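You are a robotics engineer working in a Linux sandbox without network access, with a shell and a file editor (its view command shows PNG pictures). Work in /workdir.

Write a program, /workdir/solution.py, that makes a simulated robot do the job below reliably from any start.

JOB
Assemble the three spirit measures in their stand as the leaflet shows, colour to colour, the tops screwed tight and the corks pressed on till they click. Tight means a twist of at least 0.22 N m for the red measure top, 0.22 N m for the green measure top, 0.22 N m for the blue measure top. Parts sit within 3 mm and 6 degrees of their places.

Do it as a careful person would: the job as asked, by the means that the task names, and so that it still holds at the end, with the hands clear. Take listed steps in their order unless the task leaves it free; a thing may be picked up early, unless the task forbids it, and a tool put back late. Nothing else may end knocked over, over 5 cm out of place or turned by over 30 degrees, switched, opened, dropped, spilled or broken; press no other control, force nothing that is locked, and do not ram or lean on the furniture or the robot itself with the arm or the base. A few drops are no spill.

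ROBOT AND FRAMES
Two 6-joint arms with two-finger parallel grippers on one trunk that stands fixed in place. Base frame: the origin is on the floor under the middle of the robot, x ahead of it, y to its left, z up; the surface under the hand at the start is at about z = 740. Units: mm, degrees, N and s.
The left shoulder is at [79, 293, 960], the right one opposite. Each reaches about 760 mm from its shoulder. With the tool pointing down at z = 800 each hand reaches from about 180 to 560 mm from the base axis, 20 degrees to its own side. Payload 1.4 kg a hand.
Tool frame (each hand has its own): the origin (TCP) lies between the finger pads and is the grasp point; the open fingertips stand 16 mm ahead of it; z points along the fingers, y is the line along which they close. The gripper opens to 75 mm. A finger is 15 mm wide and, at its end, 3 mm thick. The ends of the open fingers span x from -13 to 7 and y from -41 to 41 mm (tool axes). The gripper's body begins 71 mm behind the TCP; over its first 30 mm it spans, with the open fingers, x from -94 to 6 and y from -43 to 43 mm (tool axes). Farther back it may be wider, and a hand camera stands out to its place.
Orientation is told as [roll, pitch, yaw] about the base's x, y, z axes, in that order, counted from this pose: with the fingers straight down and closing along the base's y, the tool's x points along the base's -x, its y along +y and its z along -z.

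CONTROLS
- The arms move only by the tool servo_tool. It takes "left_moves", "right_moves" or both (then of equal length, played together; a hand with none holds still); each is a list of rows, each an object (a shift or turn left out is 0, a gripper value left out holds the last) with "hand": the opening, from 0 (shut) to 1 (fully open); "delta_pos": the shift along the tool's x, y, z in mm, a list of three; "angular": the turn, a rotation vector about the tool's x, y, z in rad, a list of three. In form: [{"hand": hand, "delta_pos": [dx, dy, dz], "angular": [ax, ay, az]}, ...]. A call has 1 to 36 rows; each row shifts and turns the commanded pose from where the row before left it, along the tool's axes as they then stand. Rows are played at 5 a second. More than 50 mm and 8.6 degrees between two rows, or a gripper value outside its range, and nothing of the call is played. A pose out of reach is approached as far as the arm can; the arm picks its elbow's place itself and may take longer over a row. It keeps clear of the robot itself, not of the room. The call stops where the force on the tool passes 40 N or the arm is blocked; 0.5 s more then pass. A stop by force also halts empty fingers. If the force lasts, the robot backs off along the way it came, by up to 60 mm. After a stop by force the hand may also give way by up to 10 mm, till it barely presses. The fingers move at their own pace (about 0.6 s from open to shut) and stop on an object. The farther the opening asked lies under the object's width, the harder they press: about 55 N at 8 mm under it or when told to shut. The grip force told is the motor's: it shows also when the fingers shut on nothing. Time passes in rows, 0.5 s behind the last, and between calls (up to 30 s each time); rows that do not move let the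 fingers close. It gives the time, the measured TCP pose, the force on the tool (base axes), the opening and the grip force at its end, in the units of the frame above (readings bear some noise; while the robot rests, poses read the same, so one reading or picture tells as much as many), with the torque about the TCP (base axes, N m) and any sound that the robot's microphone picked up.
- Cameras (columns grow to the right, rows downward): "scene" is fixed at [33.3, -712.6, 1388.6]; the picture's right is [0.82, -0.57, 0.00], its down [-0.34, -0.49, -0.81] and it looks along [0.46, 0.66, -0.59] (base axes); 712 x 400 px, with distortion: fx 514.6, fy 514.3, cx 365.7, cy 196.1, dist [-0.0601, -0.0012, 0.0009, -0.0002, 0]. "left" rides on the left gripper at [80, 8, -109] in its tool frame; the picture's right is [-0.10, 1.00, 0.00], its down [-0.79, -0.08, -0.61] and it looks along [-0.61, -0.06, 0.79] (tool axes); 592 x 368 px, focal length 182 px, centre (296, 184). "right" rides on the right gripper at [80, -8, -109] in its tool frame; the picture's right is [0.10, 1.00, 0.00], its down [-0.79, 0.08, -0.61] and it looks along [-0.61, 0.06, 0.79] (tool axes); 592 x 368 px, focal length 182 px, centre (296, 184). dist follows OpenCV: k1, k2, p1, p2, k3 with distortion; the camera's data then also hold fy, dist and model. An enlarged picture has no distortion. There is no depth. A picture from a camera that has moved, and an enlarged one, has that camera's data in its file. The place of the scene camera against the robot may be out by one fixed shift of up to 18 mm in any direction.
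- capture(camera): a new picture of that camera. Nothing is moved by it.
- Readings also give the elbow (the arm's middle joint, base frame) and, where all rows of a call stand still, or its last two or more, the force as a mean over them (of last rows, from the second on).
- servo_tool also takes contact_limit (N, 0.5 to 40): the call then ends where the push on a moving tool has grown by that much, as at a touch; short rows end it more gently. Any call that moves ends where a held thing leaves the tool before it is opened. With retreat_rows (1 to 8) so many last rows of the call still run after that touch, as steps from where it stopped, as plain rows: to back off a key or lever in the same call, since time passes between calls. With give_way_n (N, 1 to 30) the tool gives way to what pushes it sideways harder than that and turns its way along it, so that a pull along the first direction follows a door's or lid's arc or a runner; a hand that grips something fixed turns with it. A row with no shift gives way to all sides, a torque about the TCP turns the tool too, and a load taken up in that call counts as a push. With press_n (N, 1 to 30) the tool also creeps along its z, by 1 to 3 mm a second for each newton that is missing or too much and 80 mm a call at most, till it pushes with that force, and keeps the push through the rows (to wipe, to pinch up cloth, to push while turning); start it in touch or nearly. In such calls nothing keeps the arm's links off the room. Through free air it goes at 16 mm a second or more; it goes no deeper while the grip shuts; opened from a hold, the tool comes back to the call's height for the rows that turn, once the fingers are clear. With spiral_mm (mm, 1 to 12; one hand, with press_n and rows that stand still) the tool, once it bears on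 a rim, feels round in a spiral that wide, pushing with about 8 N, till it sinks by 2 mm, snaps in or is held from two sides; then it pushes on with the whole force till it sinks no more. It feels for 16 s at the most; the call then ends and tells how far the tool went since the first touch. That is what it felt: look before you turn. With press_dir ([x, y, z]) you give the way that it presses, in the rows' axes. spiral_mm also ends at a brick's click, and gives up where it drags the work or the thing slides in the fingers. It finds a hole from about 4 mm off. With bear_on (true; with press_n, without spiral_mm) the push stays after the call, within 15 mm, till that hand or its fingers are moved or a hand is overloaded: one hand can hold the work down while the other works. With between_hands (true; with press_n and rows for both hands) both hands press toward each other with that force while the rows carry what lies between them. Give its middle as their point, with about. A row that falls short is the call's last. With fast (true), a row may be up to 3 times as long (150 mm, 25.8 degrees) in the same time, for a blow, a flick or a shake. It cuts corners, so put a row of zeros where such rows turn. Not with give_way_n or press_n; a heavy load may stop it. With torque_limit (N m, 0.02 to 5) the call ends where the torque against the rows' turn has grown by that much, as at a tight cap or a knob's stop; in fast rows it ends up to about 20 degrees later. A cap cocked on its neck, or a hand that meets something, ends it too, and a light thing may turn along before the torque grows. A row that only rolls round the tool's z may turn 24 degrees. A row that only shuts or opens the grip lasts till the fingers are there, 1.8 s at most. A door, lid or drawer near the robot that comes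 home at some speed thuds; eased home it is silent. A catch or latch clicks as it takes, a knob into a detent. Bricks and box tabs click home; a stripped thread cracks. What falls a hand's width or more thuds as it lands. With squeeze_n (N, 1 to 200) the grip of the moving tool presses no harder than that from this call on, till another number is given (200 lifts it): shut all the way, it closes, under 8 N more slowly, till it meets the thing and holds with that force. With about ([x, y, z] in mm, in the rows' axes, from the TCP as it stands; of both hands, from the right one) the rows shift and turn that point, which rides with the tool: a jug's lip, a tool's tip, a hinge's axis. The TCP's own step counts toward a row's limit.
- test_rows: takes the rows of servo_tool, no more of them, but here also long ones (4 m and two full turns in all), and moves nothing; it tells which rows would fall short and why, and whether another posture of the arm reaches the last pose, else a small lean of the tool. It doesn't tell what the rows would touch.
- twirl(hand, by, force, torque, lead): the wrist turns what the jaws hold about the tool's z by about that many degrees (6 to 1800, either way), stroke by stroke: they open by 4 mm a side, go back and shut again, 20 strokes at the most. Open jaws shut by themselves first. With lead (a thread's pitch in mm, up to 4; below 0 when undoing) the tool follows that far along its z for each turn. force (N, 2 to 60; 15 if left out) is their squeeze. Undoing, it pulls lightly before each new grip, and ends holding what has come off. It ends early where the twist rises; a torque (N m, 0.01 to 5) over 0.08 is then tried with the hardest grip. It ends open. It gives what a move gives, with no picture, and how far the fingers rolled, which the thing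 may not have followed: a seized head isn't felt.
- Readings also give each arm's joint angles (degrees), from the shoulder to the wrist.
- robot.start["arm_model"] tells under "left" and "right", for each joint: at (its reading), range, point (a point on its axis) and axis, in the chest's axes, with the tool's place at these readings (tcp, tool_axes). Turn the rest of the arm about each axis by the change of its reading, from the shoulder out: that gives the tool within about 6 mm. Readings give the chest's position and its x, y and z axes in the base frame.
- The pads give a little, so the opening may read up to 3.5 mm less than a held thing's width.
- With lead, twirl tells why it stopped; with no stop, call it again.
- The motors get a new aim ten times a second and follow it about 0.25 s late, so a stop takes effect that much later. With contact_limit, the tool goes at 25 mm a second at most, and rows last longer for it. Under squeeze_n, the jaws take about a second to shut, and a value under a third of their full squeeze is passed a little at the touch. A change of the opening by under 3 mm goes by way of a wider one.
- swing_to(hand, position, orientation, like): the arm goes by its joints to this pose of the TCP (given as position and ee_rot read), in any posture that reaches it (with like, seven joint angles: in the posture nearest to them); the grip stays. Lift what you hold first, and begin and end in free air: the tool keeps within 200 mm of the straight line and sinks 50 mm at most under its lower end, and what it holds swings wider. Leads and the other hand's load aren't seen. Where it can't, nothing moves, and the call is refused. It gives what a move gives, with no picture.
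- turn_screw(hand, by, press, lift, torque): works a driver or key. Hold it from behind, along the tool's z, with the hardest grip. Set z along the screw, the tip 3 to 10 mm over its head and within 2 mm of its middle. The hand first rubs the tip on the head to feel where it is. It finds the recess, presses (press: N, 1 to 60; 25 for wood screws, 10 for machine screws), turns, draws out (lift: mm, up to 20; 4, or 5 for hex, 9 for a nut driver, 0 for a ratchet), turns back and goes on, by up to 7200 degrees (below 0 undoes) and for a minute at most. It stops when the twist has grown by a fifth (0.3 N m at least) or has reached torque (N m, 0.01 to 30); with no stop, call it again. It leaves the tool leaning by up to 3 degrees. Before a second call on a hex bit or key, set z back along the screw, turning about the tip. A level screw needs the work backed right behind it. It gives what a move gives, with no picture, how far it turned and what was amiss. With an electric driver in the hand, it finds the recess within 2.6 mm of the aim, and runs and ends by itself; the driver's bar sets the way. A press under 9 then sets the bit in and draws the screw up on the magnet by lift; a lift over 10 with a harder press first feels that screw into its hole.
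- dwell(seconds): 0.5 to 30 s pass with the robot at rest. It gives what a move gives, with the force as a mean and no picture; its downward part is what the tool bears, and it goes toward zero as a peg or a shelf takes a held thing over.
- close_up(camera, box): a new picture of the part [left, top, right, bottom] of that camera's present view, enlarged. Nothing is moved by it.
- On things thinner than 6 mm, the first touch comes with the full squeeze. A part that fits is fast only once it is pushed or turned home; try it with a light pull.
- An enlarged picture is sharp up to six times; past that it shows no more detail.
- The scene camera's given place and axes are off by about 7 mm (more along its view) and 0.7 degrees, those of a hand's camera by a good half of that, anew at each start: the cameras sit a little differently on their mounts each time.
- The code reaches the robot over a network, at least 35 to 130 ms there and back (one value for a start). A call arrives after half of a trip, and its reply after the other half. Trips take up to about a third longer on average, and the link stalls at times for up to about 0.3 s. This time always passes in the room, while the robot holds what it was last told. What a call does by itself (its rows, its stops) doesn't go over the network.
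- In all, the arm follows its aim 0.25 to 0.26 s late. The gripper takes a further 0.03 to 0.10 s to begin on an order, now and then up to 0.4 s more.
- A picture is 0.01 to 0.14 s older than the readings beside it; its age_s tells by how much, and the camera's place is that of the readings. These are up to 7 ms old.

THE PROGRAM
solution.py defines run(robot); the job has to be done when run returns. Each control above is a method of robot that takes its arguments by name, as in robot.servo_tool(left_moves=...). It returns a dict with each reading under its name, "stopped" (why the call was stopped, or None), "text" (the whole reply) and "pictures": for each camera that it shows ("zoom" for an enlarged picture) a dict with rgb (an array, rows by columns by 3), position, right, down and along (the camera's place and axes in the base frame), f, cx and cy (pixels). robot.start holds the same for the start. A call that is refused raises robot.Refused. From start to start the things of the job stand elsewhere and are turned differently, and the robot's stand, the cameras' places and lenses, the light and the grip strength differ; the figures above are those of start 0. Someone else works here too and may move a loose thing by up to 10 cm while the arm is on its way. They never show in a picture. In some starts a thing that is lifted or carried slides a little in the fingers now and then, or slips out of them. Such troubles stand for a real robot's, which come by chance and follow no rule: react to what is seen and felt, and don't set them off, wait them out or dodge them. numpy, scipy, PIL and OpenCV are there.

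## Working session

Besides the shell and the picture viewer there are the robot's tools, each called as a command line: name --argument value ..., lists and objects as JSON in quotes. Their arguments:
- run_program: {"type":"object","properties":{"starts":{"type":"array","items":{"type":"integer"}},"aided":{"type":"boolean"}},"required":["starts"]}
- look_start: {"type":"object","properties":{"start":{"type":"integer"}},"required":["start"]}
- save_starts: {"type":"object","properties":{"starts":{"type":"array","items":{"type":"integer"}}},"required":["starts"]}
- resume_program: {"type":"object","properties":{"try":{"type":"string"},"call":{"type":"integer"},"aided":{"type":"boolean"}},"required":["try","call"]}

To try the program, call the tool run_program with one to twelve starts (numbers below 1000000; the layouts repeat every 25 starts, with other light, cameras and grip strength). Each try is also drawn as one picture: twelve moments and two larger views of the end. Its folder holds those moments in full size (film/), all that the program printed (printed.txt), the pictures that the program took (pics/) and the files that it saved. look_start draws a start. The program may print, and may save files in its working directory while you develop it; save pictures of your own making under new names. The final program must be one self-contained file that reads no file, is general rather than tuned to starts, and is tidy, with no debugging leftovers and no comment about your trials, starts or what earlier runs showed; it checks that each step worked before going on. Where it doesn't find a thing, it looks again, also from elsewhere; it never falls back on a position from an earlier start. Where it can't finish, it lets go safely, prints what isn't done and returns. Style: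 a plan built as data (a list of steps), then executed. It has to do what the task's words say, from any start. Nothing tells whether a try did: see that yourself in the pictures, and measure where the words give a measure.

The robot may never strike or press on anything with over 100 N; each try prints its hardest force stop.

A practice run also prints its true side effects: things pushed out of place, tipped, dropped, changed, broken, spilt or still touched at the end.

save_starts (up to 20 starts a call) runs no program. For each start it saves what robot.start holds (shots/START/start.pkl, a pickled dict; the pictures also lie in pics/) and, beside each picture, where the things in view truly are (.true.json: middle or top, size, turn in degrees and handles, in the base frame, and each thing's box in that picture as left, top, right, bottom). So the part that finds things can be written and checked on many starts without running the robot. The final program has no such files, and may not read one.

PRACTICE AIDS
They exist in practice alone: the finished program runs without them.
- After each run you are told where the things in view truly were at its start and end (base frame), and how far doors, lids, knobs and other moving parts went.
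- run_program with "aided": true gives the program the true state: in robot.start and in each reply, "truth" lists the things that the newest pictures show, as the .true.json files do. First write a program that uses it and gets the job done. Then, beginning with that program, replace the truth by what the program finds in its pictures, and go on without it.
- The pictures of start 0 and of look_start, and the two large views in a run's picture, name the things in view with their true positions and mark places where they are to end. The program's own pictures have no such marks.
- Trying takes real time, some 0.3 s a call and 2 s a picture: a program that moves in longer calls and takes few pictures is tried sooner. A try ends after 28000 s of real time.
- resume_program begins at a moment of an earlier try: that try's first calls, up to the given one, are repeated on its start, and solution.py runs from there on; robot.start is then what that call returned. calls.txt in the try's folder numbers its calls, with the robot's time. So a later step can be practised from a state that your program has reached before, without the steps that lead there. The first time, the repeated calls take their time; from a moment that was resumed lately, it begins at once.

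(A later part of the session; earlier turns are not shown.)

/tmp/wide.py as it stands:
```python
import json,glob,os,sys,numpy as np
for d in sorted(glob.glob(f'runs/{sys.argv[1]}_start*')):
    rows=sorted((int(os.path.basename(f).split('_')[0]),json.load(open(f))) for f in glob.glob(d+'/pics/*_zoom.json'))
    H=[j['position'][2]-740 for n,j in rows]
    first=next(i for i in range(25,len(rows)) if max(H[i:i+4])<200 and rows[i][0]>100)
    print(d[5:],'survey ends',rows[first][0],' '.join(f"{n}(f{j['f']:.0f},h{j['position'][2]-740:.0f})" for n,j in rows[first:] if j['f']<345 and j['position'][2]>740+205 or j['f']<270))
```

```bash
cd /workdir; cat dev/i_job.py; cat dev/dbg.py; cat stress3.py; ls runs | tail -30
```

```text
# ---------------------------------------------------------------- looking and moving about
class Crew:
    """Both arms in the room: how they get about, and what they find out by looking."""

    def __init__(self, robot):
        self.robot, self.room = robot, Room()
        self.arms = {side: Arm(robot, side) for side in SIGN}
        self.active = None

    def nearer(self, point):
        return self.arms['left' if point[1] > 0 else 'right']

    def other(self, arm):
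        return self.arms['left' if arm.side == 'right' else 'right']

    def go(self, arm, goal, gap=None):
        """Takes the arm to a pose through free air, the other arm having made way; opens the fingers to gap."""
        if self.active not in (None, arm):
            idle, self.active = self.active, None
            self.go(idle, parking(idle.side))
        self.active = arm
        if gap:
            arm.grip(gap)
        path = route(arm, goal, self.room.obstacles())
        if path is None:
            raise Stuck('there is no free way for the arm')
        stopped = arm.follow(path)
        if stopped:
            raise Stuck(f'the arm was stopped ({stopped})')
        arm.swing(arm.joints(goal))

    def shift(self, arm, goal, speed, **options):
        """Moves the tool in a straight line."""
        if goal is None or not arm.reaches(goal.R, goal.t, -1):
            raise Stuck('the place is out of reach')
        stopped = arm.move(goal, speed, **options)
        if stopped:
            raise Stuck(f'the arm was stopped ({stopped})')

    def look(self, arm, points, without=(), margin=3.0):
        view = arm.look(points, margin)
        view.screens += self.room.screens(without)
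        if arm.held and arm.held not in without and arm.held.kind != 'glass':
            view.screens.append((arm.held.shape, arm.tool() * arm.grasp))
        return view

    def watch(self, arm, points, distances, shun=(), leans=(2, 14, 27, 40)):
        """Brings the hand's camera to where it shows the points, away from the places to shun."""
        poses = vantages(arm, points.mean(0), self.room.obstacles(), distances, leans, above=(15, 25, 35))
        hand, best, least = hand_shape(arm.gap)[1], None, np.inf
        for pose in [arm.tool()] + poses:
            view = View(np.zeros((368, 592, 3), np.uint8), pose * arm.mount, 181.5, 296, 184, [(hand, pose)])
            unseen = 1 - np.mean(view.inside(view.project(points), 12) & ~view.hidden(points))
            sight, q = points.mean(0) - view.pose.t, arm.joints(pose)
            cost = 12 * unseen + 0.25 * np.abs(q - arm.q).max() + 3 * max(np.linalg.norm(sight) / max(distances) - 1, 0)
            cost += 4 * max(unit(sight)[2] + 0.72, 0) + 3 * max(0.8 - unit(sight) @ view.pose.axis, 0)
            cost += sum(2 * max(1 - np.linalg.norm(view.pose.t - eye) / 160, 0) for eye in shun)
            if cost < least:
                best, least = pose, cost
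        if np.linalg.norm(best.t - arm.tool().t) > 1 or self.active is not arm:
            self.go(arm, best)

    def calibrate(self):
        """Finds the stand, and measures against it how each arm and its camera are really set."""
        calibration = Calibration(self.arms)
        for arm in self.arms.values():
            arm.swing(arm.joints(parking(arm.side)))
        for arm in self.arms.values():
            stand, eyes = calibration.stand, []
            while len(eyes) < 6 and not stand:
                middle = np.array([545.0, 0.0, TABLE])
                self.watch(arm, middle + block(60, 190, 0, 1), (360, 420), eyes)
                eyes.append(arm.camera().t)
                stand, self.room.labels = find_labels(arm.look(middle + block(90, 300, 0, 1)), TABLE) or (None, None)
            if not stand:
                raise Stuck('the stand was not found')
            poses = vantages(arm, stand.t, self.room.obstacles(), (240, 290, 340, 400), (2, 14, 27, 40, 50))
            angles, visited, good = np.array([arm.joints(pose) for pose in poses]), [], 0
            while len(visited) < 12 and (good < 6 or arm.side not in calibration.seen_mounts):
                apart = [np.linalg.norm(angles - angles[i], axis=1) for i in visited]
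                visited.append(int(np.argmax(np.min(apart, 0) if visited else [pose.t[2] for pose in poses])))
                self.go(arm, poses[visited[-1]])
                if arm.side not in calibration.seen_mounts:
                    calibration.add_fingers(arm)
                view, fit = see_stand(arm, calibration.stand or stand, 8 if good else 22)
                P('  stand sup %.2f' % fit.support, fit.pose.t - (calibration.stand or stand).t) #D
                if fit.support > 0.55:
                    calibration.add(arm, view, fit)
                    good += 1
            if good < 3:
                raise Stuck('the stand was not seen clearly')
        self.room.stand = calibration.stand
        P('cal', calibration.x[:4], calibration.x[4:16], calibration.x[16:], arm.reply['clock']) #D
        LOG.append(('cal', [(a, b, c.R, c.t, d) for a, b, c, d in calibration.sightings], calibration.seen_mounts, calibration.x)) #D

    def find_leaflet(self):
        for arm in (self.active, self.other(self.active)):
            points = np.array([760.0, self.room.stand.t[1], TABLE]) + block(60, 240, 0, 250)
            self.watch(arm, points, (430, 500, 560), leans=(40, 52, 64))
            self.room.leaflet = find_leaflet(self.look(arm, points + block(30, 90, 0, 0)))
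            P('leaflet', self.room.leaflet and (self.room.leaflet.t, rotlog(self.room.leaflet.R))) #D
            if self.room.leaflet:
                return

    def vacant(self, pose, part):
        """Whether a part could lie here, given the other things."""
        middle = pose(UP * part.height / 2)
        return all(np.linalg.norm((other.pose(UP * other.height / 2) - middle)[:2]) > (20 if other.place == 'table' else 29)
                   for other in self.room.placed([part]))

    def look_closer(self, arm, part, pose, fallen):
        """Fits a part in an enlarged picture. Gives the fit and how much support it has to spare; below 0 it is none."""
        close = self.look(arm, pose(part.block()), [part], 5)
        if part.kind == 'body' and pose.axis[2] > 0.9:
            pose = turn_foot(close, part, pose)
        fit = locate(close, part.shape, pose, FALLEN_ANYHOW if fallen else ON_TABLE, 6)
        P('  scan', part, fit.pose.t, 'sup %.2f wk %.2f' % (fit.support, fit.weakest), fit.count, seen_colour(close, part.shape, fit.pose), fit.pose.axis) #D
        if fallen: LOG.append(('see', part.kind, part.colour, 'scan', pack(close), fit.pose.R, fit.pose.t, pose.R, pose.t, arm.gap, arm.tool().R, arm.tool().t, arm.side, arm.bent(), fit.support, arm.reply['clock'])) #D
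        genuine = fit.count > 50 and fit.weakest > 0.27 and seen_colour(close, part.shape, fit.pose) == part.shape.colour
        return fit, fit.support - LEAST_SUPPORT[part.kind] if genuine else -1

    def scan(self, arm, area, wanted, fallen):
        """Looks for the wanted parts in an area of the table; a doubtful or fallen one is looked at from a second side."""
        middle, half = area.mean(0), (area[1] - area[0]) / 2
        view = self.look(arm, np.r_[middle, TABLE] + block(*half + 20, 0, 60), wanted)
        cells, found, doubtful = busy_cells(view, area), [], []
        if fallen: LOG.append(('area', [(p.kind, p.colour) for p in wanted], pack(view), area, arm.gap, arm.tool().R, arm.tool().t, arm.reply['clock'])) #D

        def missing(like, pose):
            alike = (part for part in wanted if part is like or part.kind == like.kind == 'spool')
            return next((part for part in alike if part.place == 'unknown' and self.vacant(pose, part)), None)

        for part in {part.shape.colour and part or part.kind: part for part in wanted}.values():
            where = cells if part.kind in ('spool', 'glass') else coloured_cells(view, cells, part.colour)
            for fit in sightings(view, part, where, part.stances() if fallen else [Pose()]):
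                if fit.support > (0.45 if part.kind == 'spool' else 0.28):
                    found.append((fit.support * fit.count ** 0.4, part, fit.pose))
        for _, like, pose in sorted(found, key=lambda find: -find[0]):
            part = missing(like, pose)
            if part and seen_colour(view, part.shape, pose) in (part.shape.colour, None):
                fit, spare = self.look_closer(arm, part, pose, fallen)
                if spare > BEYOND_DOUBT and fit.pose.axis[2] > 0.9:
                    part.found_at(fit.pose)
                elif spare > 0:
                    doubtful.append((spare, like, fit.pose))
        for _, like, pose in sorted(doubtful, key=lambda find: -find[0])[:4]:
            part = missing(like, pose)
            if part:
                self.watch(arm, pose(part.block()), (220, 270), [view.pose.t])
                fit, spare = self.look_closer(arm, part, pose, fallen)
                P('   again %.2f' % spare, fit.pose.t - pose.t) #D
                if spare > 0.4 * BEYOND_DOUBT and np.linalg.norm(fit.pose.t - pose.t) < 9:
                    part.found_at(fit.pose)

    def search(self, parts, area=WORK_AREA, rounds=3, fallen=False):
        """Looks over an area for parts whose place is unknown, from other sides with each round."""
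        eyes = {}
        for turn in range(rounds):
            for k, piece in enumerate(tiles(area)):
                wanted = [part for part in parts if part.place == 'unknown']
                if not wanted:
                    return
                middle = np.r_[piece.mean(0), TABLE]
                arm = self.nearer(middle)
                arm = self.other(arm) if turn == 1 and abs(middle[1]) < 150 else arm
                self.watch(arm, middle + block(*(piece[1] - piece[0]) / 2, 0, 40), (330, 400, 470), eyes.get(k, ()))
                eyes.setdefault(k, []).append(arm.camera().t)
                self.scan(arm, piece, wanted, fallen)

    def survey(self):
        self.calibrate()
        self.find_leaflet()
        self.search(list(self.room.parts.values()))
        self.room.surveyed = True

import pickle,time,base64,zlib
np.set_printoptions(precision=2,suppress=True,linewidth=190)
OUT=open('out.txt','w'); LOG=[]
def P(*a): print(*a,file=OUT,flush=True)
def pack(v): return dict(jpg=cv2.imencode('.jpg',v.rgb,[1,96,cv2.IMWRITE_JPEG_SAMPLING_FACTOR,cv2.IMWRITE_JPEG_SAMPLING_FACTOR_444])[1],R=v.pose.R,t=v.pose.t,f=v.f,c=v.centre+0.5)
def dump(): pickle.dump(LOG,open('log.pkl','wb'))
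class Counted:
    def __init__(s,robot,n=0): s.robot,s.n,s.start,s.Refused=robot,n,robot.start,robot.Refused
    def __getattr__(s,name):
        f=getattr(s.robot,name)
        def call(**k):
            s.n+=1
            return f(**k)
        return call
def _p(p): return None if p is None else (p.R.tolist(),p.t.tolist())
def _u(p): return None if p is None else Pose(*p)
def checkpoint(job,label):
    n=job.arms['left'].robot.n
    st=dict(n=n,label=label,surveyed=job.room.surveyed,active=job.active and job.active.side,stand=_p(job.room.stand),labels=job.room.labels,leaflet=_p(job.room.leaflet),
        parts={k:(_p(p.pose),p.place) for k,p in job.room.parts.items()},
        arms={s:dict(offset=a.offset.tolist(),mount=_p(a.mount),band=a.friction.band.tolist(),doubt=a.friction.doubt.tolist(),links=a.links.tolist(),adrift=a.adrift,hand=a.hand,width=a.width,held=a.held and (a.held.kind,a.held.colour),grasp=_p(a.grasp),aim=a.aim.tolist()) for s,a in job.arms.items()})
    P('CHECKPOINT',n,label,'trims',sum(getattr(a,'trims',0) for a in job.arms.values())); open('state_%d.txt'%n,'w').write(repr(st))
def restore(job,st):
    r=job.room; r.stand,r.labels,r.leaflet,r.surveyed=_u(st['stand']),st['labels'],_u(st['leaflet']),True
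    for k,(p,pl) in st['parts'].items(): r.parts[k].pose,r.parts[k].place=_u(p),pl
    for s,d in st['arms'].items():
        a=job.arms[s]; a.offset,a.mount,a.hand,a.grasp,a.aim=np.array(d['offset']),_u(d['mount']),d['hand'],_u(d['grasp']),np.array(d['aim'])
        if 'band' in d: a.friction.band,a.friction.doubt,a.links,a.adrift=np.array(d['band']),np.array(d['doubt']),np.array(d['links']),d['adrift']
        a.width=d.get('width',0); a.held=d['held'] and r.parts[d['held']]
    job.active=st['active'] and job.arms[st['active']]; job.arms['left'].robot.n=st['n']
def truth(job,*names):
    r=job.arms['left'].robot.capture(camera='scene'); out=[t for n in names for t in r.get('truth',[]) if t['name']==n]
    P('    TRUTH',*['%s %s yaw %s tilt %s;'%(t['name'][-4:],t['centre'],t['yaw'],t['tilt']) for t in out]); return out
def rd(arm):
    r=arm.reply; s=arm.side
    return 'lag %s F %s T %s gap %.1f gf %.1f %s %s'%(np.degrees(arm.aim-arm.q),r[s+'_contact_force'],r[s+'_wrist_torque'],arm.gap,r[s+'_grasp_force'],r['stopped'] or '',{k:v for k,v in r.items() if 'sound' in k or 'heard' in k} or '')

# stress harness: carries a cork, a spool and a glass to the edge of the reach first
def tr(job, part):
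    r = job.robot.capture(camera='scene')
    for t in r.get('truth', []):
        if part.kind in t['name'] and np.linalg.norm(np.array(t['centre'][:2]) - part.pose.t[:2]) < 60: P('    TRUTH', t['name'], t['centre'], t['yaw'], t['tilt'], 'believed', part.pose.t)
def put_far(job, part, goal_dist, rng):
    pl, best = job.planner, Move(-1)
    obst = job.room.obstacles([part])
    for arm, holds, taking in pl.taking(part, part.pose, CARRYING):
        rows = np.flatnonzero(taking.max(1) > 2)
        if not len(rows): continue
        holds, taking = [holds[r] for r in rows], taking[rows]
        stances = [standing(part, h) for h in holds]
        for b in range(0, 30, 4):
            d = rot(2, np.radians(-b * SIGN[arm.side]))[:, 0]
            spot = shoulder(arm.side) * [1, 1, 0] + 692 * d + UP * TABLE
            if min(obst.distance(spot + k * d + 2 * UP) for k in (-30, 0, 50)) < 70: continue
            putting = pl.merits(arm, part, Pose(t=spot), [Hold(s * h.pose, h.width) for s, h in zip(stances, holds)])
            score, row, column, turn = best_pair(taking, putting, range(48))
            if score > best.merit:
                heading = turned(HEADINGS[column])
                best = Move(score, 'stage', part, arm, holds[row].from_heading(column), Pose(t=spot) * turned(HEADINGS[turn]) * heading * stances[row] * heading.inv())
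    P('TEST FAR', part, best.merit)
    if best.merit <= 0: return False
    pl.putting_down = lambda arm: best.target
    try: job.stage(best)
    finally: del pl.putting_down
    part.staged = False
    tr(job, part)
    arm = best.arm
    out = unit((part.pose.t - shoulder(arm.side)) * [1, 1, 0])
    far = np.linalg.norm((part.pose.t - shoulder(arm.side))[:2])
    target, mv = part.pose.nudged((goal_dist - far) * out), Move(-1)
    for roll in (30, 35, 40, 44, 48, 52):
        holds = [slanting_pinch(part, lean, s * roll) for lean in range(52, 74, 2) for s in (1, -1)]
        merits = np.minimum(pl.merits(arm, part, part.pose, holds), pl.merits(arm, part, target, holds))
        row, column = np.unravel_index(np.argmax(merits), merits.shape)
        if merits[row, column] > mv.merit and mv.merit < 0.8:
            mv = Move(merits[row, column], 'drag', part, arm, holds[row].from_heading(column), target)
    P('TEST DRAG OUT', part, mv.merit, target.t, mv.merit > 0 and np.degrees(np.arcsin(mv.hold.pose.R[2, 1])))
    if mv.merit > 0:
        try: job.drag(mv)
        finally: tr(job, part); part.failed.clear()
    return True
_make_room = Fitter.make_room
DONE = []
def make_room_far(self):
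    rng = np.random.default_rng(int(abs(self.robot.start['left_position'][0] * 1000)))
    for kind in ('cork', 'spool', 'glass'):
        if kind not in DONE:
            DONE.append(kind)
            self.free_hands()
            parts = [self.room.parts[kind, c] for c in (['red'] if kind == 'glass' else rng.permutation(COLOURS))]
            for part in parts:
                if part.place == 'table' and put_far(self, part, rng.uniform(725, 743), rng): break
    _make_room(self)
Fitter.make_room = make_room_far
_drag = Handler.drag
def drag_told(self, move):
    _drag(self, move)
    P('  DRAGGED', move.part, move.part.pose.t - move.target.t); tr(self, move.part)
Handler.drag = drag_told
030_start42
030_start44
031_start26
031_start27
031_start28
031_start30
032_start12
032_start17
032_start20
032_start21
032_start22
032_start23
032_start24
032_start25
032_start29
032_start32
032_start34
032_start39
033_start51
033_start52
033_start53
033_start55
033_start56
033_start58
033_start60
033_start61
033_start63
033_start65
033_start66
033_start68
```

```bash
cd /workdir; python3 /tmp/wide.py 033; for d in runs/033_start*; do echo $d; cat $d/printed.txt | head -20; done; ls runs/033_start58; ls runs | head -100 | tr '\n' ' '
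```

```text
033_start51 survey ends 167 1107(f317,h292)
033_start52 survey ends 163 1070(f320,h281)
033_start53 survey ends 249 797(f343,h283)
033_start55 survey ends 164 
033_start56 survey ends 169 808(f318,h293)
033_start58 survey ends 240 
033_start60 survey ends 165 
033_start61 survey ends 180 
033_start63 survey ends 250 
033_start65 survey ends 170 
033_start66 survey ends 250 
033_start68 survey ends 241 
runs/033_start51
The red top is screwed down with 0.44 N m.
The green top is screwed down with 0.51 N m.
The blue top is screwed down with 0.46 N m.
The three measures are assembled.
runs/033_start52
The red top is screwed down with 0.50 N m.
The green top is screwed down with 0.55 N m.
The blue top is screwed down with 0.46 N m.
The three measures are assembled.
runs/033_start53
The red top is screwed down with 0.58 N m.
The green top is screwed down with 0.62 N m.
The blue top is screwed down with 0.44 N m.
The three measures are assembled.
runs/033_start55
The red top is screwed down with 0.42 N m.
The green top is screwed down with 0.63 N m.
The blue top is screwed down with 0.47 N m.
The three measures are assembled.
runs/033_start56
The red top is screwed down with 0.85 N m.
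The green top is screwed down with 0.51 N m.
The blue top is screwed down with 0.75 N m.
The three measures are assembled.
runs/033_start58
The red top is screwed down with 0.43 N m.
The green top is screwed down with 0.45 N m.
The blue top is screwed down with 0.48 N m.
Not done: fitting the cork of the red measure (the red cork is not seen where it was).
Not done: checking the red measure (an earlier step failed).
runs/033_start60
The red top is screwed down with 0.88 N m.
The green top is screwed down with 0.58 N m.
The blue top is screwed down with 0.43 N m.
The three measures are assembled.
runs/033_start61
The red top is screwed down with 0.45 N m.
The green top is screwed down with 0.54 N m.
The blue top is screwed down with 0.42 N m.
The three measures are assembled.
runs/033_start63
The red top is screwed down with 0.50 N m.
The green top is screwed down with 0.43 N m.
The blue top is screwed down with 0.42 N m.
The three measures are assembled.
runs/033_start65
The red top is screwed down with 0.49 N m.
The green top is screwed down with 0.46 N m.
The blue top is screwed down with 0.76 N m.
The three measures are assembled.
runs/033_start66
The red top is screwed down with 0.46 N m.
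The green top is screwed down with 0.45 N m.
The blue top is screwed down with 0.48 N m.
The three measures are assembled.
runs/033_start68
The red top is screwed down with 0.58 N m.
The green top is screwed down with 0.50 N m.
The blue top is screwed down with 0.43 N m.
The three measures are assembled.
calls.txt
film
film.png
pics
printed.txt
solution.py
002_start0 003_start0 004_start0 005_start0 005_start1 006_start13 006_start15 006_start3 007_start18 007_start3 008_start0 008_start1 008_start10 008_start11 008_start2 008_start3 008_start4 008_start5 008_start6 008_start7 008_start8 008_start9 009_start0 009_start2 009_start9 010_start2 011_start2 012_start2 013_start2 014_start2 015_start2 016_start2 017_start0 017_start1 017_start2 017_start9 018_start6 019_start0 019_start10 019_start11 019_start14 019_start16 019_start19 019_start3 019_start4 019_start5 019_start7 019_start8 019_start9 020_start14 020_start16 020_start6 020_start9 021_start6 022_start6 023_start6 024_start6 025_start6 026_start6 027_start6 028_start6 029_start26 029_start27 029_start31 029_start35 029_start38 029_start43 030_start28 030_start30 030_start33 030_start36 030_start37 030_start40 030_start42 030_start44 031_start26 031_start27 031_start28 031_start30 032_start12 032_start17 032_start20 032_start21 032_start22 032_start23 032_start24 032_start25 032_start29 032_start32 032_start34 032_start39 033_start51 033_start52 033_start53 033_start55 033_start56 033_start58 033_start60 033_start61 033_start63 
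```

```bash
cd /workdir; cat dev/b_vision.py; cat dev/c_shapes.py
```

```text
# ---------------------------------------------------------------- poses, shapes and edge fitting
TINT = {colour: unit(3 * np.eye(3, dtype=np.float32)[i] - 1) for i, colour in enumerate(('red', 'green', 'blue'))}


class Pose:
    """Axes (columns of R) and origin t of one frame in another."""

    def __init__(self, R=None, t=(0, 0, 0)):
        self.R = np.eye(3) if R is None else np.array(R, float)
        self.t = np.array(t, float)

    def __mul__(self, other):
        return Pose(self.R @ other.R, self.R @ other.t + self.t)

    def __call__(self, points):
        return np.asarray(points, float) @ self.R.T + self.t

    def inv(self):
        return Pose(self.R.T, -self.R.T @ self.t)

    def nudged(self, shift=(0, 0, 0), turn=(0, 0, 0), about=None):
        about = self.t if about is None else about
        D = rotvec(turn)
        return Pose(D @ self.R, D @ (self.t - about) + about + shift)

    @property
    def axis(self):
        return self.R[:, 2]


def upright(pose):
    """The pose set upright, its turn about its own axis kept."""
    tilt = np.cross(pose.axis, UP)
    return pose.nudged(turn=tilt * np.arctan2(np.linalg.norm(tilt), pose.axis[2]) / max(np.linalg.norm(tilt), 1e-9))


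def box_planes(lo, hi):
    return np.c_[np.vstack([np.eye(3), -np.eye(3)]), np.r_[hi, -np.asarray(lo, float)]]


def hull_planes(corners):
    return ConvexHull(np.asarray(corners, float)).equations * [1, 1, 1, -1]


def outline(x0, x1, y0, y1, z):
    c = [(x0, y0, z), (x1, y0, z), (x1, y1, z), (x0, y1, z)]
    return [(c[i], c[(i + 1) % 4]) for i in range(4)]


class Shape:
    """The edges that a thing shows and the solids that hide them, in the thing's own frame.

    cones: (r0, z0, r1, z1) solids round the z axis; rings: (r, z) circles; lines: (from, to);
    hulls: convex solids as planes; sides: the cones whose outline counts (all, if left out);
    bands: (r, z, way) circles with the thing's colour above (way 1) or below (way -1) them;
    through: circles whose far side shows through the thing.
    """

    def __init__(self, cones=(), rings=(), lines=(), hulls=(), sides=None, bands=(), colour=None, through=()):
        self.cones, self.lines, self.hulls, self.colour = list(cones), list(lines), list(hulls), colour
        self.rings = [band[:2] for band in bands] + list(through) + list(rings)
        self.sides = self.cones if sides is None else list(sides)
        self.ways = np.zeros(len(self.rings) + len(self.lines) + 2 * len(self.sides))
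        self.ways[:len(bands)] = [band[2] for band in bands]
        self.behind = np.isin(np.arange(len(self.ways)), len(bands) + np.arange(len(through)))

    def hides(self, points, eye, inset=0.06):
        hidden = np.zeros(len(points), bool)
        d = eye - points
        dz = np.where(np.abs(d[:, 2]) < 1e-9, 1e-9, d[:, 2])
        for r0, z0, r1, z1 in self.cones:
            ta, tb = (z0 + inset - points[:, 2]) / dz, (z1 - inset - points[:, 2]) / dz
            lo, hi = np.maximum(np.minimum(ta, tb), 0), np.minimum(np.maximum(ta, tb), 1)
            k = (r1 - r0) / (z1 - z0)
            r, dr = r0 - inset + k * (points[:, 2] - z0), k * dz
            a = d[:, 0] ** 2 + d[:, 1] ** 2 - dr ** 2
            b = d[:, 0] * points[:, 0] + d[:, 1] * points[:, 1] - r * dr
            c = points[:, 0] ** 2 + points[:, 1] ** 2 - r ** 2
            t = np.stack([lo, hi, np.clip(-b / np.maximum(a, 1e-9), lo, hi)])
            hidden |= (lo < hi) & ((a * t * t + 2 * b * t + c).min(0) < 0)
        for planes in self.hulls:
            a, b = points @ planes[:, :3].T - planes[:, 3] + inset, d @ planes[:, :3].T
            t = -a / np.where(np.abs(b) < 1e-9, 1e-9, b)
            enter = np.where(b <= -1e-9, t, 0).max(1)
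            hidden |= np.maximum(enter, 0) < np.minimum(np.where(b > -1e-9, t, 1).min(1), 1)
        return hidden

    def all_edges(self, eye, spacing):
        """Points on the edges as seen from eye, their tangents and the number of the edge."""
        segments = [np.array(line, float) for line in self.lines]
        toward, far = np.arctan2(eye[1], eye[0]), np.hypot(eye[0], eye[1])
        for r0, z0, r1, z1 in self.sides:
            half = np.arccos(np.clip((r0 + (r1 - r0) * (eye[2] - z0) / (z1 - z0)) / far, -1, 1))
            for a in (toward - half, toward + half):
                segments.append(np.array([[r * np.cos(a), r * np.sin(a), z] for r, z in ((r0, z0), (r1, z1))]))
        lengths = [2 * np.pi * r for r, _ in self.rings] + [np.linalg.norm(b - a) for a, b in segments]
        counts = [max(2, int(length / spacing)) for length in lengths]
        points, tangents = [], []
        for (r, z), n in zip(self.rings, counts):
            a = toward + (np.arange(n) + 0.5) * 2 * np.pi / n
            points.append(np.c_[r * np.cos(a), r * np.sin(a), np.full(n, z)])
            tangents.append(np.c_[-np.sin(a), np.cos(a), np.zeros(n)])
        for (a, b), n in zip(segments, counts[len(self.rings):]):
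            points.append(a + (b - a) * ((np.arange(n) + 0.5) / n)[:, None])
            tangents.append(np.tile(unit(b - a), (n, 1)))
        return np.vstack(points), np.vstack(tangents), np.repeat(np.arange(len(counts)), counts)


class View:
    """A picture with its camera's pose (columns: right, down, along) and its edge maps."""

    def __init__(self, rgb, pose, f, cx, cy, screens=()):
        self.rgb, self.pose, self.f, self.centre = rgb, pose, f, np.array([cx, cy]) - 0.5
        self.size = np.array(rgb.shape[1::-1])
        self.screens = list(screens)      # (shape, pose) of the things that may stand in the way
        self._slopes, self._fields, self._half = {}, {}, None

    def halved(self):
        if self._half is None:
            w, h = self.size // 2
            rgb = cv2.resize(self.rgb[:2 * h, :2 * w].astype(np.float32), (int(w), int(h)), interpolation=cv2.INTER_AREA)
            self._half = View(rgb, self.pose, self.f / 2, *(self.centre + 0.5) / 2)
        self._half.screens = self.screens
        return self._half

    def project(self, points):
        p = (np.asarray(points, float) - self.pose.t) @ self.pose.R
        return p[..., :2] / np.maximum(p[..., 2:], 1e-3) * self.f + self.centre

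    def ray(self, pixel):
        p = (np.asarray(pixel, float) - self.centre) / self.f
        return np.concatenate([p, np.ones(p.shape[:-1] + (1,))], -1) @ self.pose.R.T

    def on_level(self, pixel, z):
        d = self.ray(pixel)
        return self.pose.t + d * ((z - self.pose.t[2]) / np.minimum(d[..., 2:], -1e-6))

    def inside(self, pixels, border=3):
        return ((pixels > border) & (pixels < self.size - 1 - border)).all(-1)

    def scale(self, point):
        """Pixels to a millimetre at this point."""
        return self.f / max((point - self.pose.t) @ self.pose.axis, 20.0)

    def slopes(self, blur):
        """Colour gradients along x and y, in units of the picture's grain."""
        if blur not in self._slopes:
            image = cv2.GaussianBlur(np.sqrt(self.rgb.astype(np.float32) + 6), (0, 0), blur)
            gx, gy = (cv2.Sobel(image, cv2.CV_32F, i, 1 - i, ksize=3) / 8 for i in (1, 0))
            grain = np.median(np.sqrt((gx[::3, ::3] ** 2 + gy[::3, ::3] ** 2).sum(-1))) + 0.012 / blur
            self._slopes[blur] = gx / grain, gy / grain
        return self._slopes[blur]

    def field(self, blur, colour=None):
        """Edge directions as doubled angles or, for a colour, the way to it; of length near 1 on clear edges."""
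        if (blur, colour) not in self._fields:
            gx, gy = self.slopes(max(0.8, round(0.6 * blur, 1)))
            xx, yy, xy = (gx * gx).sum(-1), (gy * gy).sum(-1), (gx * gy).sum(-1)
            if colour is None:
                level = 0.5 * (xx + yy + cv2.GaussianBlur(xx + yy, (0, 0), 1.5 * blur)) + 8
                field = np.dstack([(xx - yy) / level, 2 * xy / level])
            else:
                field = np.dstack([gx @ TINT[colour], gy @ TINT[colour]])
                field = field / np.sqrt((field ** 2).sum(-1) + 0.1 * (xx + yy) + 3)[..., None]
            self._fields[blur, colour] = cv2.GaussianBlur(field, (0, 0), 0.6 * blur)
        return self._fields[blur, colour]

    def hidden(self, points):
        hidden = np.zeros(len(points), bool)
        for other, place in self.screens:
            back = place.inv()
            hidden |= other.hides(back(points), back(self.pose.t), inset=-0.3)
        return hidden

    def edges(self, shape, pose, pixels_apart=5.0):
        """The shape's visible edge points, in its own frame and in the picture, with their normals and numbers.

        The normals of a band point to its colour.
        """
        eye = pose.inv()(self.pose.t)
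        points, tangents, which = shape.all_edges(eye, spacing=pixels_apart / self.scale(pose.t))
        world = pose(points)
        u = self.project(world)
        seen = self.inside(u) & ((world - self.pose.t) @ self.pose.axis > 15)
        seen &= (shape.hides(points, eye) == shape.behind[which]) & ~self.hidden(world)
        along = self.project(world + 0.1 * tangents @ pose.R.T) - u
        length = np.linalg.norm(along, axis=1)
        seen &= length > 0.012 * self.scale(pose.t)
        normals = along[seen][:, ::-1] * [-1, 1] / length[seen, None]
        to_colour = (self.project(world + shape.ways[which, None] * pose.axis) - u)[seen]
        normals[(normals * to_colour).sum(1) < 0] *= -1
        return points[seen], u[seen], normals, which[seen]

    def nearest_edges(self, u, normals, reach, blur=1.0, colour=None, banded=False):
        """For each point the offset along its normal to the likeliest edge, and that edge's weight."""
        steps = np.arange(-np.ceil(reach) - 1, np.ceil(reach) + 1.1, 0.5)
        tangents = normals[:, ::-1] * [1, -1]
        gx, gy = self.slopes(blur)
        across = along = 0
        for aside in (-1.5, 0, 1.5):
            at = (u[:, None] + steps[:, None] * normals[:, None] + aside * tangents[:, None]).astype(np.float32)
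            sx, sy = (cv2.remap(g, at, None, cv2.INTER_CUBIC) for g in (gx, gy))
            across = across + (sx * normals[:, :1, None] + sy * normals[:, 1:, None]) / 3
            along = along + (sx * tangents[:, :1, None] + sy * tangents[:, 1:, None]) / 3
        g, off = np.linalg.norm(across, axis=-1), np.linalg.norm(along, axis=-1)
        mid = g[:, 1:-1]
        peak = (mid >= g[:, :-2]) & (mid > g[:, 2:]) & (off[:, 1:-1] < 0.5 * mid + 0.5)
        peak &= mid > 0.35 * ndimage.maximum_filter1d(g, int(12 * blur) | 1, axis=1)[:, 1:-1]
        if colour:
            peak &= ~banded[:, None] | (across[:, 1:-1] @ TINT[colour] > 0.15 * mid)
        clear = peak * mid ** 2 / (mid ** 2 + 12)
        k = (clear * mid ** 0.25 * np.exp(-0.5 * (steps[1:-1] / (0.7 * reach)) ** 2)).argmax(1)
        i = np.arange(len(u))
        a, b, c = g[i, k], g[i, k + 1], g[i, k + 2]
        return steps[k + 1] + 0.25 * (a - c) / np.minimum(a - 2 * b + c, -1e-6) * peak[i, k], clear[i, k]


def sample(image, pixels):
    """The picture's values at the nearest pixels; zero outside it."""
    i = np.rint(pixels).astype(int)
    ok = ((i >= 0) & (i < image.shape[1::-1])).all(-1)
    return image[i[..., 1] * ok, i[..., 0] * ok] * ok[..., None]


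def doubled(normals):
    return np.stack([normals[..., 0] ** 2 - normals[..., 1] ** 2, 2 * normals[..., 0] * normals[..., 1]], -1)


def search(view, shape, poses, reach, spread, keep=3):
    """Slides each pose across the view by up to reach mm, the way its spread allows; the best few as (score, pose)."""
    firm = 1 / np.array(spread[:3], float) ** 2
    scale = view.scale(poses[0].t)
    blur, n = 1.0 if scale < 2 else 1.4, int(reach * scale) + 1
    fields = [np.pad(view.field(blur, colour), ((n, n), (n, n), (0, 0))) for colour in (None, shape.colour)]
    grid = np.arange(-n, n + 1)
    penalty = 0.04 * (grid[:, None] ** 2 + grid ** 2) / n ** 2
    found = []
    for pose in poses:
        points, u, normals, which = view.edges(shape, pose, 3.0 * blur)
        if len(u) < 14:
            continue
        total, banded = 0, shape.ways[which] != 0
        wanted = np.where(banded[:, None], normals, doubled(normals)).astype(np.float32)
        for (x, y), (c, s), band in zip(np.rint(u).astype(int), wanted, banded):
            patch = fields[int(band)][y:y + 2 * n + 1, x:x + 2 * n + 1]
            total = total + patch[..., 0] * c + patch[..., 1] * s
        total = total / len(u) - penalty
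        peaks = np.argwhere(total == ndimage.maximum_filter(total, 5))
        for j, i in peaks[np.argsort(-total[tuple(peaks.T)])[:3]]:
            middle = pose(points.mean(0))
            shift = view.pose.R[:, :2] @ [grid[i], grid[j]] / view.scale(middle)
            ray = middle + shift - view.pose.t
            found.append((float(total[j, i]), pose.nudged(shift - ray * (shift @ (firm * ray)) / (ray @ (firm * ray)))))
    return sorted(found, key=lambda pair: -pair[0])[:keep]


class Fit:
    """A fitted pose and the doubt left (mm, rad).

    support is the share of its edges that the pictures bear out; weakest, that share in the direction where it is least.
    """

    def __init__(self, pose, covariance, support=0.0, weakest=0.0, count=0):
        self.pose, self.covariance, self.support, self.weakest, self.count = pose, covariance, support, weakest, count


def refine(views, shape, pose, prior, spread, reaches=(6, 4, 3, 2, 1.5, 1.5)):
    """Moves the pose till the shape's edges lie on those of the pictures.

    prior is the pose expected, and spread how far it may be out: three shifts (mm), three turns (degrees).
    """
    stiffness = np.diag(1 / (np.asarray(spread, float) * ([1] * 3 + [np.pi / 180] * 3)) ** 2)
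    for reach in reaches:
        rows, gaps, weights, ways = [], [], [], []
        for view in views:
            points, u, normals, which = view.edges(shape, pose)
            if len(u) == 0:
                continue
            blur = 1.6 if reach > 3.5 else 1.0
            gap, weight = view.nearest_edges(u, normals, reach, blur, shape.colour, shape.ways[which] != 0)
            world = pose(points)
            p = (world - view.pose.t) @ view.pose.R
            slope = np.c_[normals, -(normals * p[:, :2]).sum(1) / p[:, 2]] * view.f / p[:, 2:] @ view.pose.R.T
            rows.append(np.c_[slope, np.cross(world - pose.t, slope)])
            gaps.append(gap)
            weights.append(weight)
            ways.append(normals)
        if sum(map(len, gaps)) < 8:
            return Fit(pose, np.linalg.inv(stiffness))
        J, gap, weight = np.vstack(rows), np.concatenate(gaps), np.concatenate(weights)
        drift = np.r_[prior.t - pose.t, rotlog(prior.R @ pose.R.T)]
        step = np.zeros(6)
        for width in (reach, 0.6 * reach, 0.4 * reach, 0.4 * reach):
            w = weight / (1 + ((gap - J @ step) / width) ** 2) ** 2 / (0.7 * reach) ** 2
            information = J.T @ (J * w[:, None]) + stiffness
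            step = np.linalg.solve(information, J.T @ (w * gap) + stiffness @ drift)
        pose = pose.nudged(step[:3], step[3:])
    borne = weight * np.exp(-0.5 * ((gap - J @ step) / 0.8) ** 2)
    facing = (np.vstack(ways) @ rot(2, np.arange(12) * np.pi / 12)[:, :2, 0].T) ** 4 + 1e-6
    return Fit(pose, np.linalg.inv(information), borne.mean(), (borne @ facing / facing.sum(0)).min(), len(gap))


def best_fit(fits):
    return max(fits, key=lambda fit: fit.support)


def locate(view, shape, prior, spread, reach, variants=None, keep=6):
    """Finds the shape within reach mm of the prior pose and fits it, from coarse to fine; if poorly, once more."""
    levels = [view]
    while levels[0].scale(prior.t) > 3.0:
        levels.insert(0, levels[0].halved())
    toward = unit(prior.t - view.pose.t)
    depth = min(1.5 / np.linalg.norm(toward / spread[:3]), 0.04 * np.linalg.norm(prior.t - view.pose.t))
    fits = []
    for chosen, depths in ((levels, (0, -1, 1)), (levels[-1:] if len(levels) < 3 else levels[1:], (-1.4, -0.5, 0.5, 1.4))):
        poses = [pose.nudged(toward * depth * k) for pose in variants or [prior] for k in (depths if depth > 2 else (0,))]
        starts = [pose for _, pose in search(chosen[0], shape, poses, reach, spread, keep)] + [prior]
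        rough = [(refine(chosen[:1], shape, start, Pose(start.R, prior.t), spread, (4, 3, 2, 2)), Pose(start.R, prior.t))
                 for start in starts]
        tried = []
        for fit, expected in sorted(rough, key=lambda pair: -pair[0].support):
            if len(tried) < 3 and all(np.abs(view.project(fit.pose.t) - u).max() > 3 for u in tried):
                tried.append(view.project(fit.pose.t))
                for level in chosen[1:]:
                    fit = refine([level], shape, fit.pose, expected, spread, (3, 2))
                fits.append(refine([view], shape, fit.pose, expected, spread, (2, 1.5, 1.5)))
        if best_fit(fits).support > 0.55 or keep == 1:
            break
    best = best_fit(fits)
    for deeper, tilt in ((1, 0), (-1, 0), (0, 1), (0, -1)) if 0.25 < best.support < 0.62 and keep > 1 else ():
        turn = view.pose.R[:, 0] * np.radians(tilt * min(1.5 * spread[3], 3))
        start = best.pose.nudged(toward * deeper * min(0.6 * depth, 2.5), turn, best.pose(UP * 15))
        start = refine(levels[-2:][:1], shape, start, Pose(best.pose.R, prior.t), spread, (4, 3, 2)).pose
        fits.append(refine([view], shape, start, Pose(best.pose.R, prior.t), spread, (3, 2, 1.5)))
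    return best_fit(fits)


# ---------------------------------------------------------------- the things
COLOURS = ('red', 'green', 'blue')
KINDS = ('body', 'spool', 'glass', 'top', 'cork')
GLASS = {'red': 36.0, 'green': 49.0, 'blue': 68.0}      # heights of the sight glasses
CUP, BOSS, ROD_OVER, DISC = 40.0, 45.0, 47.0, 14.0      # heights on a body; the rod's is added to its glass's
PITCH, FLOOR, RIM = 95.0, 6.5, 17.5                     # the stand's pockets
LABEL = np.array([-37.0, 0.0, 7.0])
SHEET = np.array([210.0, 297.0, np.radians(30.0)])      # the leaflet's half width, length and lean


def block(half_x, half_y, z0, z1):
    return np.array([[x, y, z] for x in (-half_x, half_x) for y in (-half_y, half_y) for z in (z0, z1)], float)


def stand_shape(detail):
    lines = outline(-52, 35.2, -140, 140, FLOOR)
    hulls = [box_planes([-52, -140, -0.5], [35.2, 140, FLOOR])]
    if detail:
        lines += outline(-52, 35.2, -140, 140, -0.5)
    for y in (-PITCH, 0, PITCH):
        lines += outline(-48.05, -25.95, y - 30.1, y + 30.1, LABEL[2])
        if detail:
            lines += outline(-21.75, 21.75, y - 34.8, y + 34.8, RIM) + outline(-21.75, 21.75, y - 34.8, y + 34.8, FLOOR)
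            lines += outline(-15.75, 15.75, y - 28.8, y + 28.8, FLOOR) + outline(-17.2, 17.2, y - 30.2, y + 30.2, RIM)
        for x0, x1, y0, y1 in ((-21.75, -17.2, -34.8, 34.8), (17.2, 21.75, -34.8, 34.8),
                               (-21.75, 21.75, -34.8, -30.2), (-21.75, 21.75, 30.2, 34.8)):
            hulls.append(box_planes([x0, y + y0, FLOOR], [x1, y + y1, RIM]))
    return Shape(lines=lines, hulls=hulls)


def part_shape(kind, colour, foot=True):
    h = GLASS.get(colour)
    if kind == 'body':
        tip = h + ROD_OVER
        cones = [(20.9, 26.6, 20.9, 39.4), (16.41, CUP, 16.41, 42.5), (3.8, BOSS, 3.8, tip - 1),
                 (6.4, 5, 6.4, 26.6), (16.41, 42.5, 14.64, BOSS), (3.8, tip - 1, 2.9, tip)]
        lines = [((-23, y, 4.8), (23, y, 4.8)) for y in (-14.5, 14.5)] + [((x, -10, 4.8), (x, 10, 4.8)) for x in (-27.7, 27.7)]
        return Shape(cones, [(16.41, CUP), (14.64, BOSS), (2.9, tip), (3.8, tip - 10.2)], lines * foot,
                     [box_planes([-27.7, -14.5, 0], [27.7, 14.5, 4.8])] * foot, cones[:3], [(20.69, 26.05, 1)], colour)
    if kind == 'spool':
        return Shape([(10.47, 0, 10.47, 4), (7.47, 4, 7.47, 21)],
                     [(4.28, 0), (10.47, 0), (10.47, 4), (7.47, 4), (7.47, 21), (4.28, 21)])
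    if kind == 'glass':
        bands = [(20.1, 2, 1), (20.1, 4.95, -1), (20.1, h - 4.95, 1), (20.1, h - 2.05, -1)]
        return Shape([(19.94, 0, 19.94, h)], [(19.94, h)], bands=bands, colour=colour, through=[band[:2] for band in bands])
    if kind == 'top':
        cones = [(7.97, DISC, 7.97, 32), (21.43, 0, 21.43, DISC), (7.97, 32, 6.78, 34)]
        return Shape(cones, [(4.2, 0), (21.43, DISC), (6.78, 34), (4.2, 34)], sides=cones[:1],
                     bands=[(21.43, 0, 1)], colour=colour)
    return Shape([(15.45, 0, 15.45, 5), (13.19, 5, 11.46, 28)], [(8.41, 0), (15.45, 5), (11.46, 28), (8.41, 28)],
                 bands=[(15.45, 0, 1), (13.19, 5, -1)], colour=colour)


def finger_section(z):
    """How far back a finger reaches along the tool's x at this z, and how thick it is there."""
    return np.interp(z, [-64, -56, -50, -37, 0, 16], [-100, -100, -77, -52, -19, -6.5]), \
        np.interp(z, [-64, -40, -9, 16], [30, 21, 6.8, 2.8])


def hand_shape(gap):
    """The fingers' outlines as the hand's camera sees them, and the solids of the hand."""
    lines, hulls = [], [box_planes([-100, -43, -95], [7, 43, -64])]
    for s in (1, -1):
        inner = [(5, 0, 16), (-5.9, 0, 16), (-38.9, 0, -30)]
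        outer = [(7, 0.8, 16), (7, 2.5, 16), (7, 2.8, 15), (7, 6.8, -8.8), (5.2, 21, -40)]
        for run in (inner, outer[:2], outer[2:]):
            run = [(x, s * (gap / 2 + y), z) for x, y, z in run]
            lines += list(zip(run, run[1:]))
        for levels in ((16, -9), (-9, -37), (-37, -64)):
            hulls.append(hull_planes([(x, s * (gap / 2 + y), z) for z in levels for back, thick in [finger_section(z)]
                                      for x, y in ((back, 0), (back, 0.4 * thick), (7, 0), (7, thick))]))
    return Shape(lines=lines), Shape(hulls=hulls)


def hand_points(side, gap):
    """Balls (x, y, z, radius) that make up the hand, in the tool's frame."""
    balls = []
    for z in (16, 9, 0, -10, -21, -33, -46, -57):
        back, thick = finger_section(z)
        for x in np.linspace(back, 7, int((7 - back) / (7 if z > -15 else 14)) + 2):
            balls += [(x, s * (gap / 2 + y), z, 0 if z > -15 else 2) for s in (1, -1) for y in (0, thick)]
    balls += [(x, y, -80, 20) for x in (-84, -58, -33, -8) for y in (-28, 0, 28)]
    balls += [(-44, 0, z, 36) for z in (-110, -140)] + [(-44, 0, -170, 62)]
    balls += [(x, -8 * SIGN[side], -123, 9) for x in range(-5, 70, 12)] + [(87, -8 * SIGN[side], -119, 21)]
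    return np.array(balls, float)


STAND, STAND_OUTLINE = stand_shape(True), stand_shape(False)
STAND_BLOCK = block(50, 145, 0, RIM) + [-9, 0, 0]
SHEET_CORNERS = np.array([(k * np.sin(SHEET[2]), s * SHEET[0], k * np.cos(SHEET[2]))
                          for k, s in ((0, 1), (0, -1), (SHEET[1], -1), (SHEET[1], 1))])
ROD_TIP = Shape([(3.8, -9, 3.8, -1), (3.8, -1, 2.9, 0)], [(2.9, 0)], sides=[(3.8, -9, 3.8, -1)])
LEAFLET = Shape(lines=list(zip(SHEET_CORNERS, np.roll(SHEET_CORNERS, 1, 0))))


FALLEN = {'body': ((76, 90), (90, 90), (101, 0)), 'spool': ((100, 0), (180, 0)), 'glass': ((90, 0),),
          'top': ((127, 0), (90, 0)), 'cork': ((100, 0), (180, 0))}      # ways to lie: tilt, and turn about the own axis


class Part:
    """A part and what is known of it: its pose (origin in the middle of its underside) and where it is."""

    def __init__(self, kind, colour):
        self.kind, self.colour = kind, colour
        self.shape = part_shape(kind, None if kind == 'spool' else colour)
        self.height = max(cone[3] for cone in self.shape.cones)
        self.radius = 31.0 if kind == 'body' else max(cone[0] for cone in self.shape.cones)
        self.pose, self.place = None, 'unknown'
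        self.failed = []      # poses of the tool in which taking or fitting it was begun and has not come off
        self.staged = False

    def __str__(self):
        return f'spool for the {self.colour} measure' if self.kind == 'spool' else f'{self.colour} {self.kind}'

    def found_at(self, pose):
        self.pose, self.place, self.staged = pose, 'table', False

    def block(self, low=0.0, high=np.inf):
        """The corners of a box round the part, or round a stretch of it."""
        radius = max(r for r, z0, z1 in self.solids() if z0 < high and z1 > low)
        return block(radius, radius, low, min(high, self.height))

    def solids(self):
        """Cylinders (radius, from, to) that hold the part."""
        if self.kind == 'body':
            return [(31, 0, 5), (21, 5, BOSS), (4, BOSS, self.height)]
        return [(max(r0, r1), z0, z1) for r0, z0, r1, z1 in self.shape.cones]

    def lowest(self, pose):
        """The height of the part's lowest point."""
        rims = np.array(self.shape.cones).reshape(-1, 2)
        heights = rims @ [-np.hypot(*pose.axis[:2]), pose.axis[2]]
        foot = block(26.7, 13.7, 0, 4.8) @ pose.R[2] if self.kind == 'body' else []
        return pose.t[2] + min(np.r_[heights, foot])

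    def resting(self, R):
        """The pose in which the part, turned like this, rests on the level z = 0 with its middle over the origin."""
        pose = Pose(R, -R[:, 2] * min(self.height / 2, 40))
        return pose.nudged(-UP * self.lowest(pose))

    def stances(self):
        """All the poses in which the part may have come to rest after a fall."""
        return [Pose()] + [self.resting(rot(2, heading) @ rot(1, np.radians(tilt)) @ rot(2, np.radians(turn)))
                           for tilt, turn in FALLEN[self.kind]
                           for heading in np.radians(np.arange(0, 360, 360 if tilt == 180 else 12))]

    def balls(self):
        """Balls (x, y, z, radius) over the part's surface, in its own frame."""
        angles = np.arange(8) * np.pi / 4
        return np.array([(r * np.cos(a), r * np.sin(a), z, 1) for r, z0, z1 in self.solids()
                         for z in np.linspace(z0, z1, int((z1 - z0) / 20) + 2) for a in angles])


def colour_masks(rgb):
    """Where a picture is clearly red, green or blue."""
    hsv = cv2.cvtColor(cv2.GaussianBlur(rgb, (0, 0), 0.8), cv2.COLOR_RGB2HSV)
    hue, full, lit = 2 * hsv[..., 0].astype(int), hsv[..., 1], hsv[..., 2] > 28
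    return {'red': lit & (full > 120) & ((hue < 14) | (hue > 335)),
            'green': lit & (full > 75) & (hue > 85) & (hue < 170),
            'blue': lit & (full > 100) & (hue > 205) & (hue < 262)}


def find_labels(view, table):
    """The stand's rough pose from its three labels, and the labels' colours from left to right."""
    blobs = []
    for colour, mask in colour_masks(view.rgb).items():
        mask = cv2.morphologyEx(mask.astype(np.uint8), cv2.MORPH_CLOSE, np.ones((3, 3), np.uint8))
        for contour in cv2.findContours(mask, cv2.RETR_EXTERNAL, cv2.CHAIN_APPROX_SIMPLE)[0]:
            if len(contour) >= 4:
                flat = view.on_level(cv2.convexHull(contour)[:, 0], table + LABEL[2])[:, :2].astype(np.float32)
                middle, sides, _ = cv2.minAreaRect(flat)
                if 35 < max(sides) < 85 and 12 < min(sides) < 34:
                    blobs.append((colour, np.array(middle)))
    best, least = None, 25.0
    for trio in itertools.permutations(blobs, 3):
        colours, (a, b, c) = zip(*trio)
        along = a - c
        misfit = np.linalg.norm(a + c - 2 * b) + 0.5 * abs(np.linalg.norm(along) - 2 * PITCH)
        if len(set(colours)) == 3 and along[1] > abs(along[0]) and misfit < least:
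            R = rot(2, np.arctan2(-along[0], along[1]))
            pose = Pose(R, np.r_[b, table + LABEL[2]] - R @ LABEL)
            farther = 2 * PITCH / np.linalg.norm(along) - 1
            best, least = (pose.nudged(farther * (pose.t - view.pose.t)), colours), misfit
    return best
```

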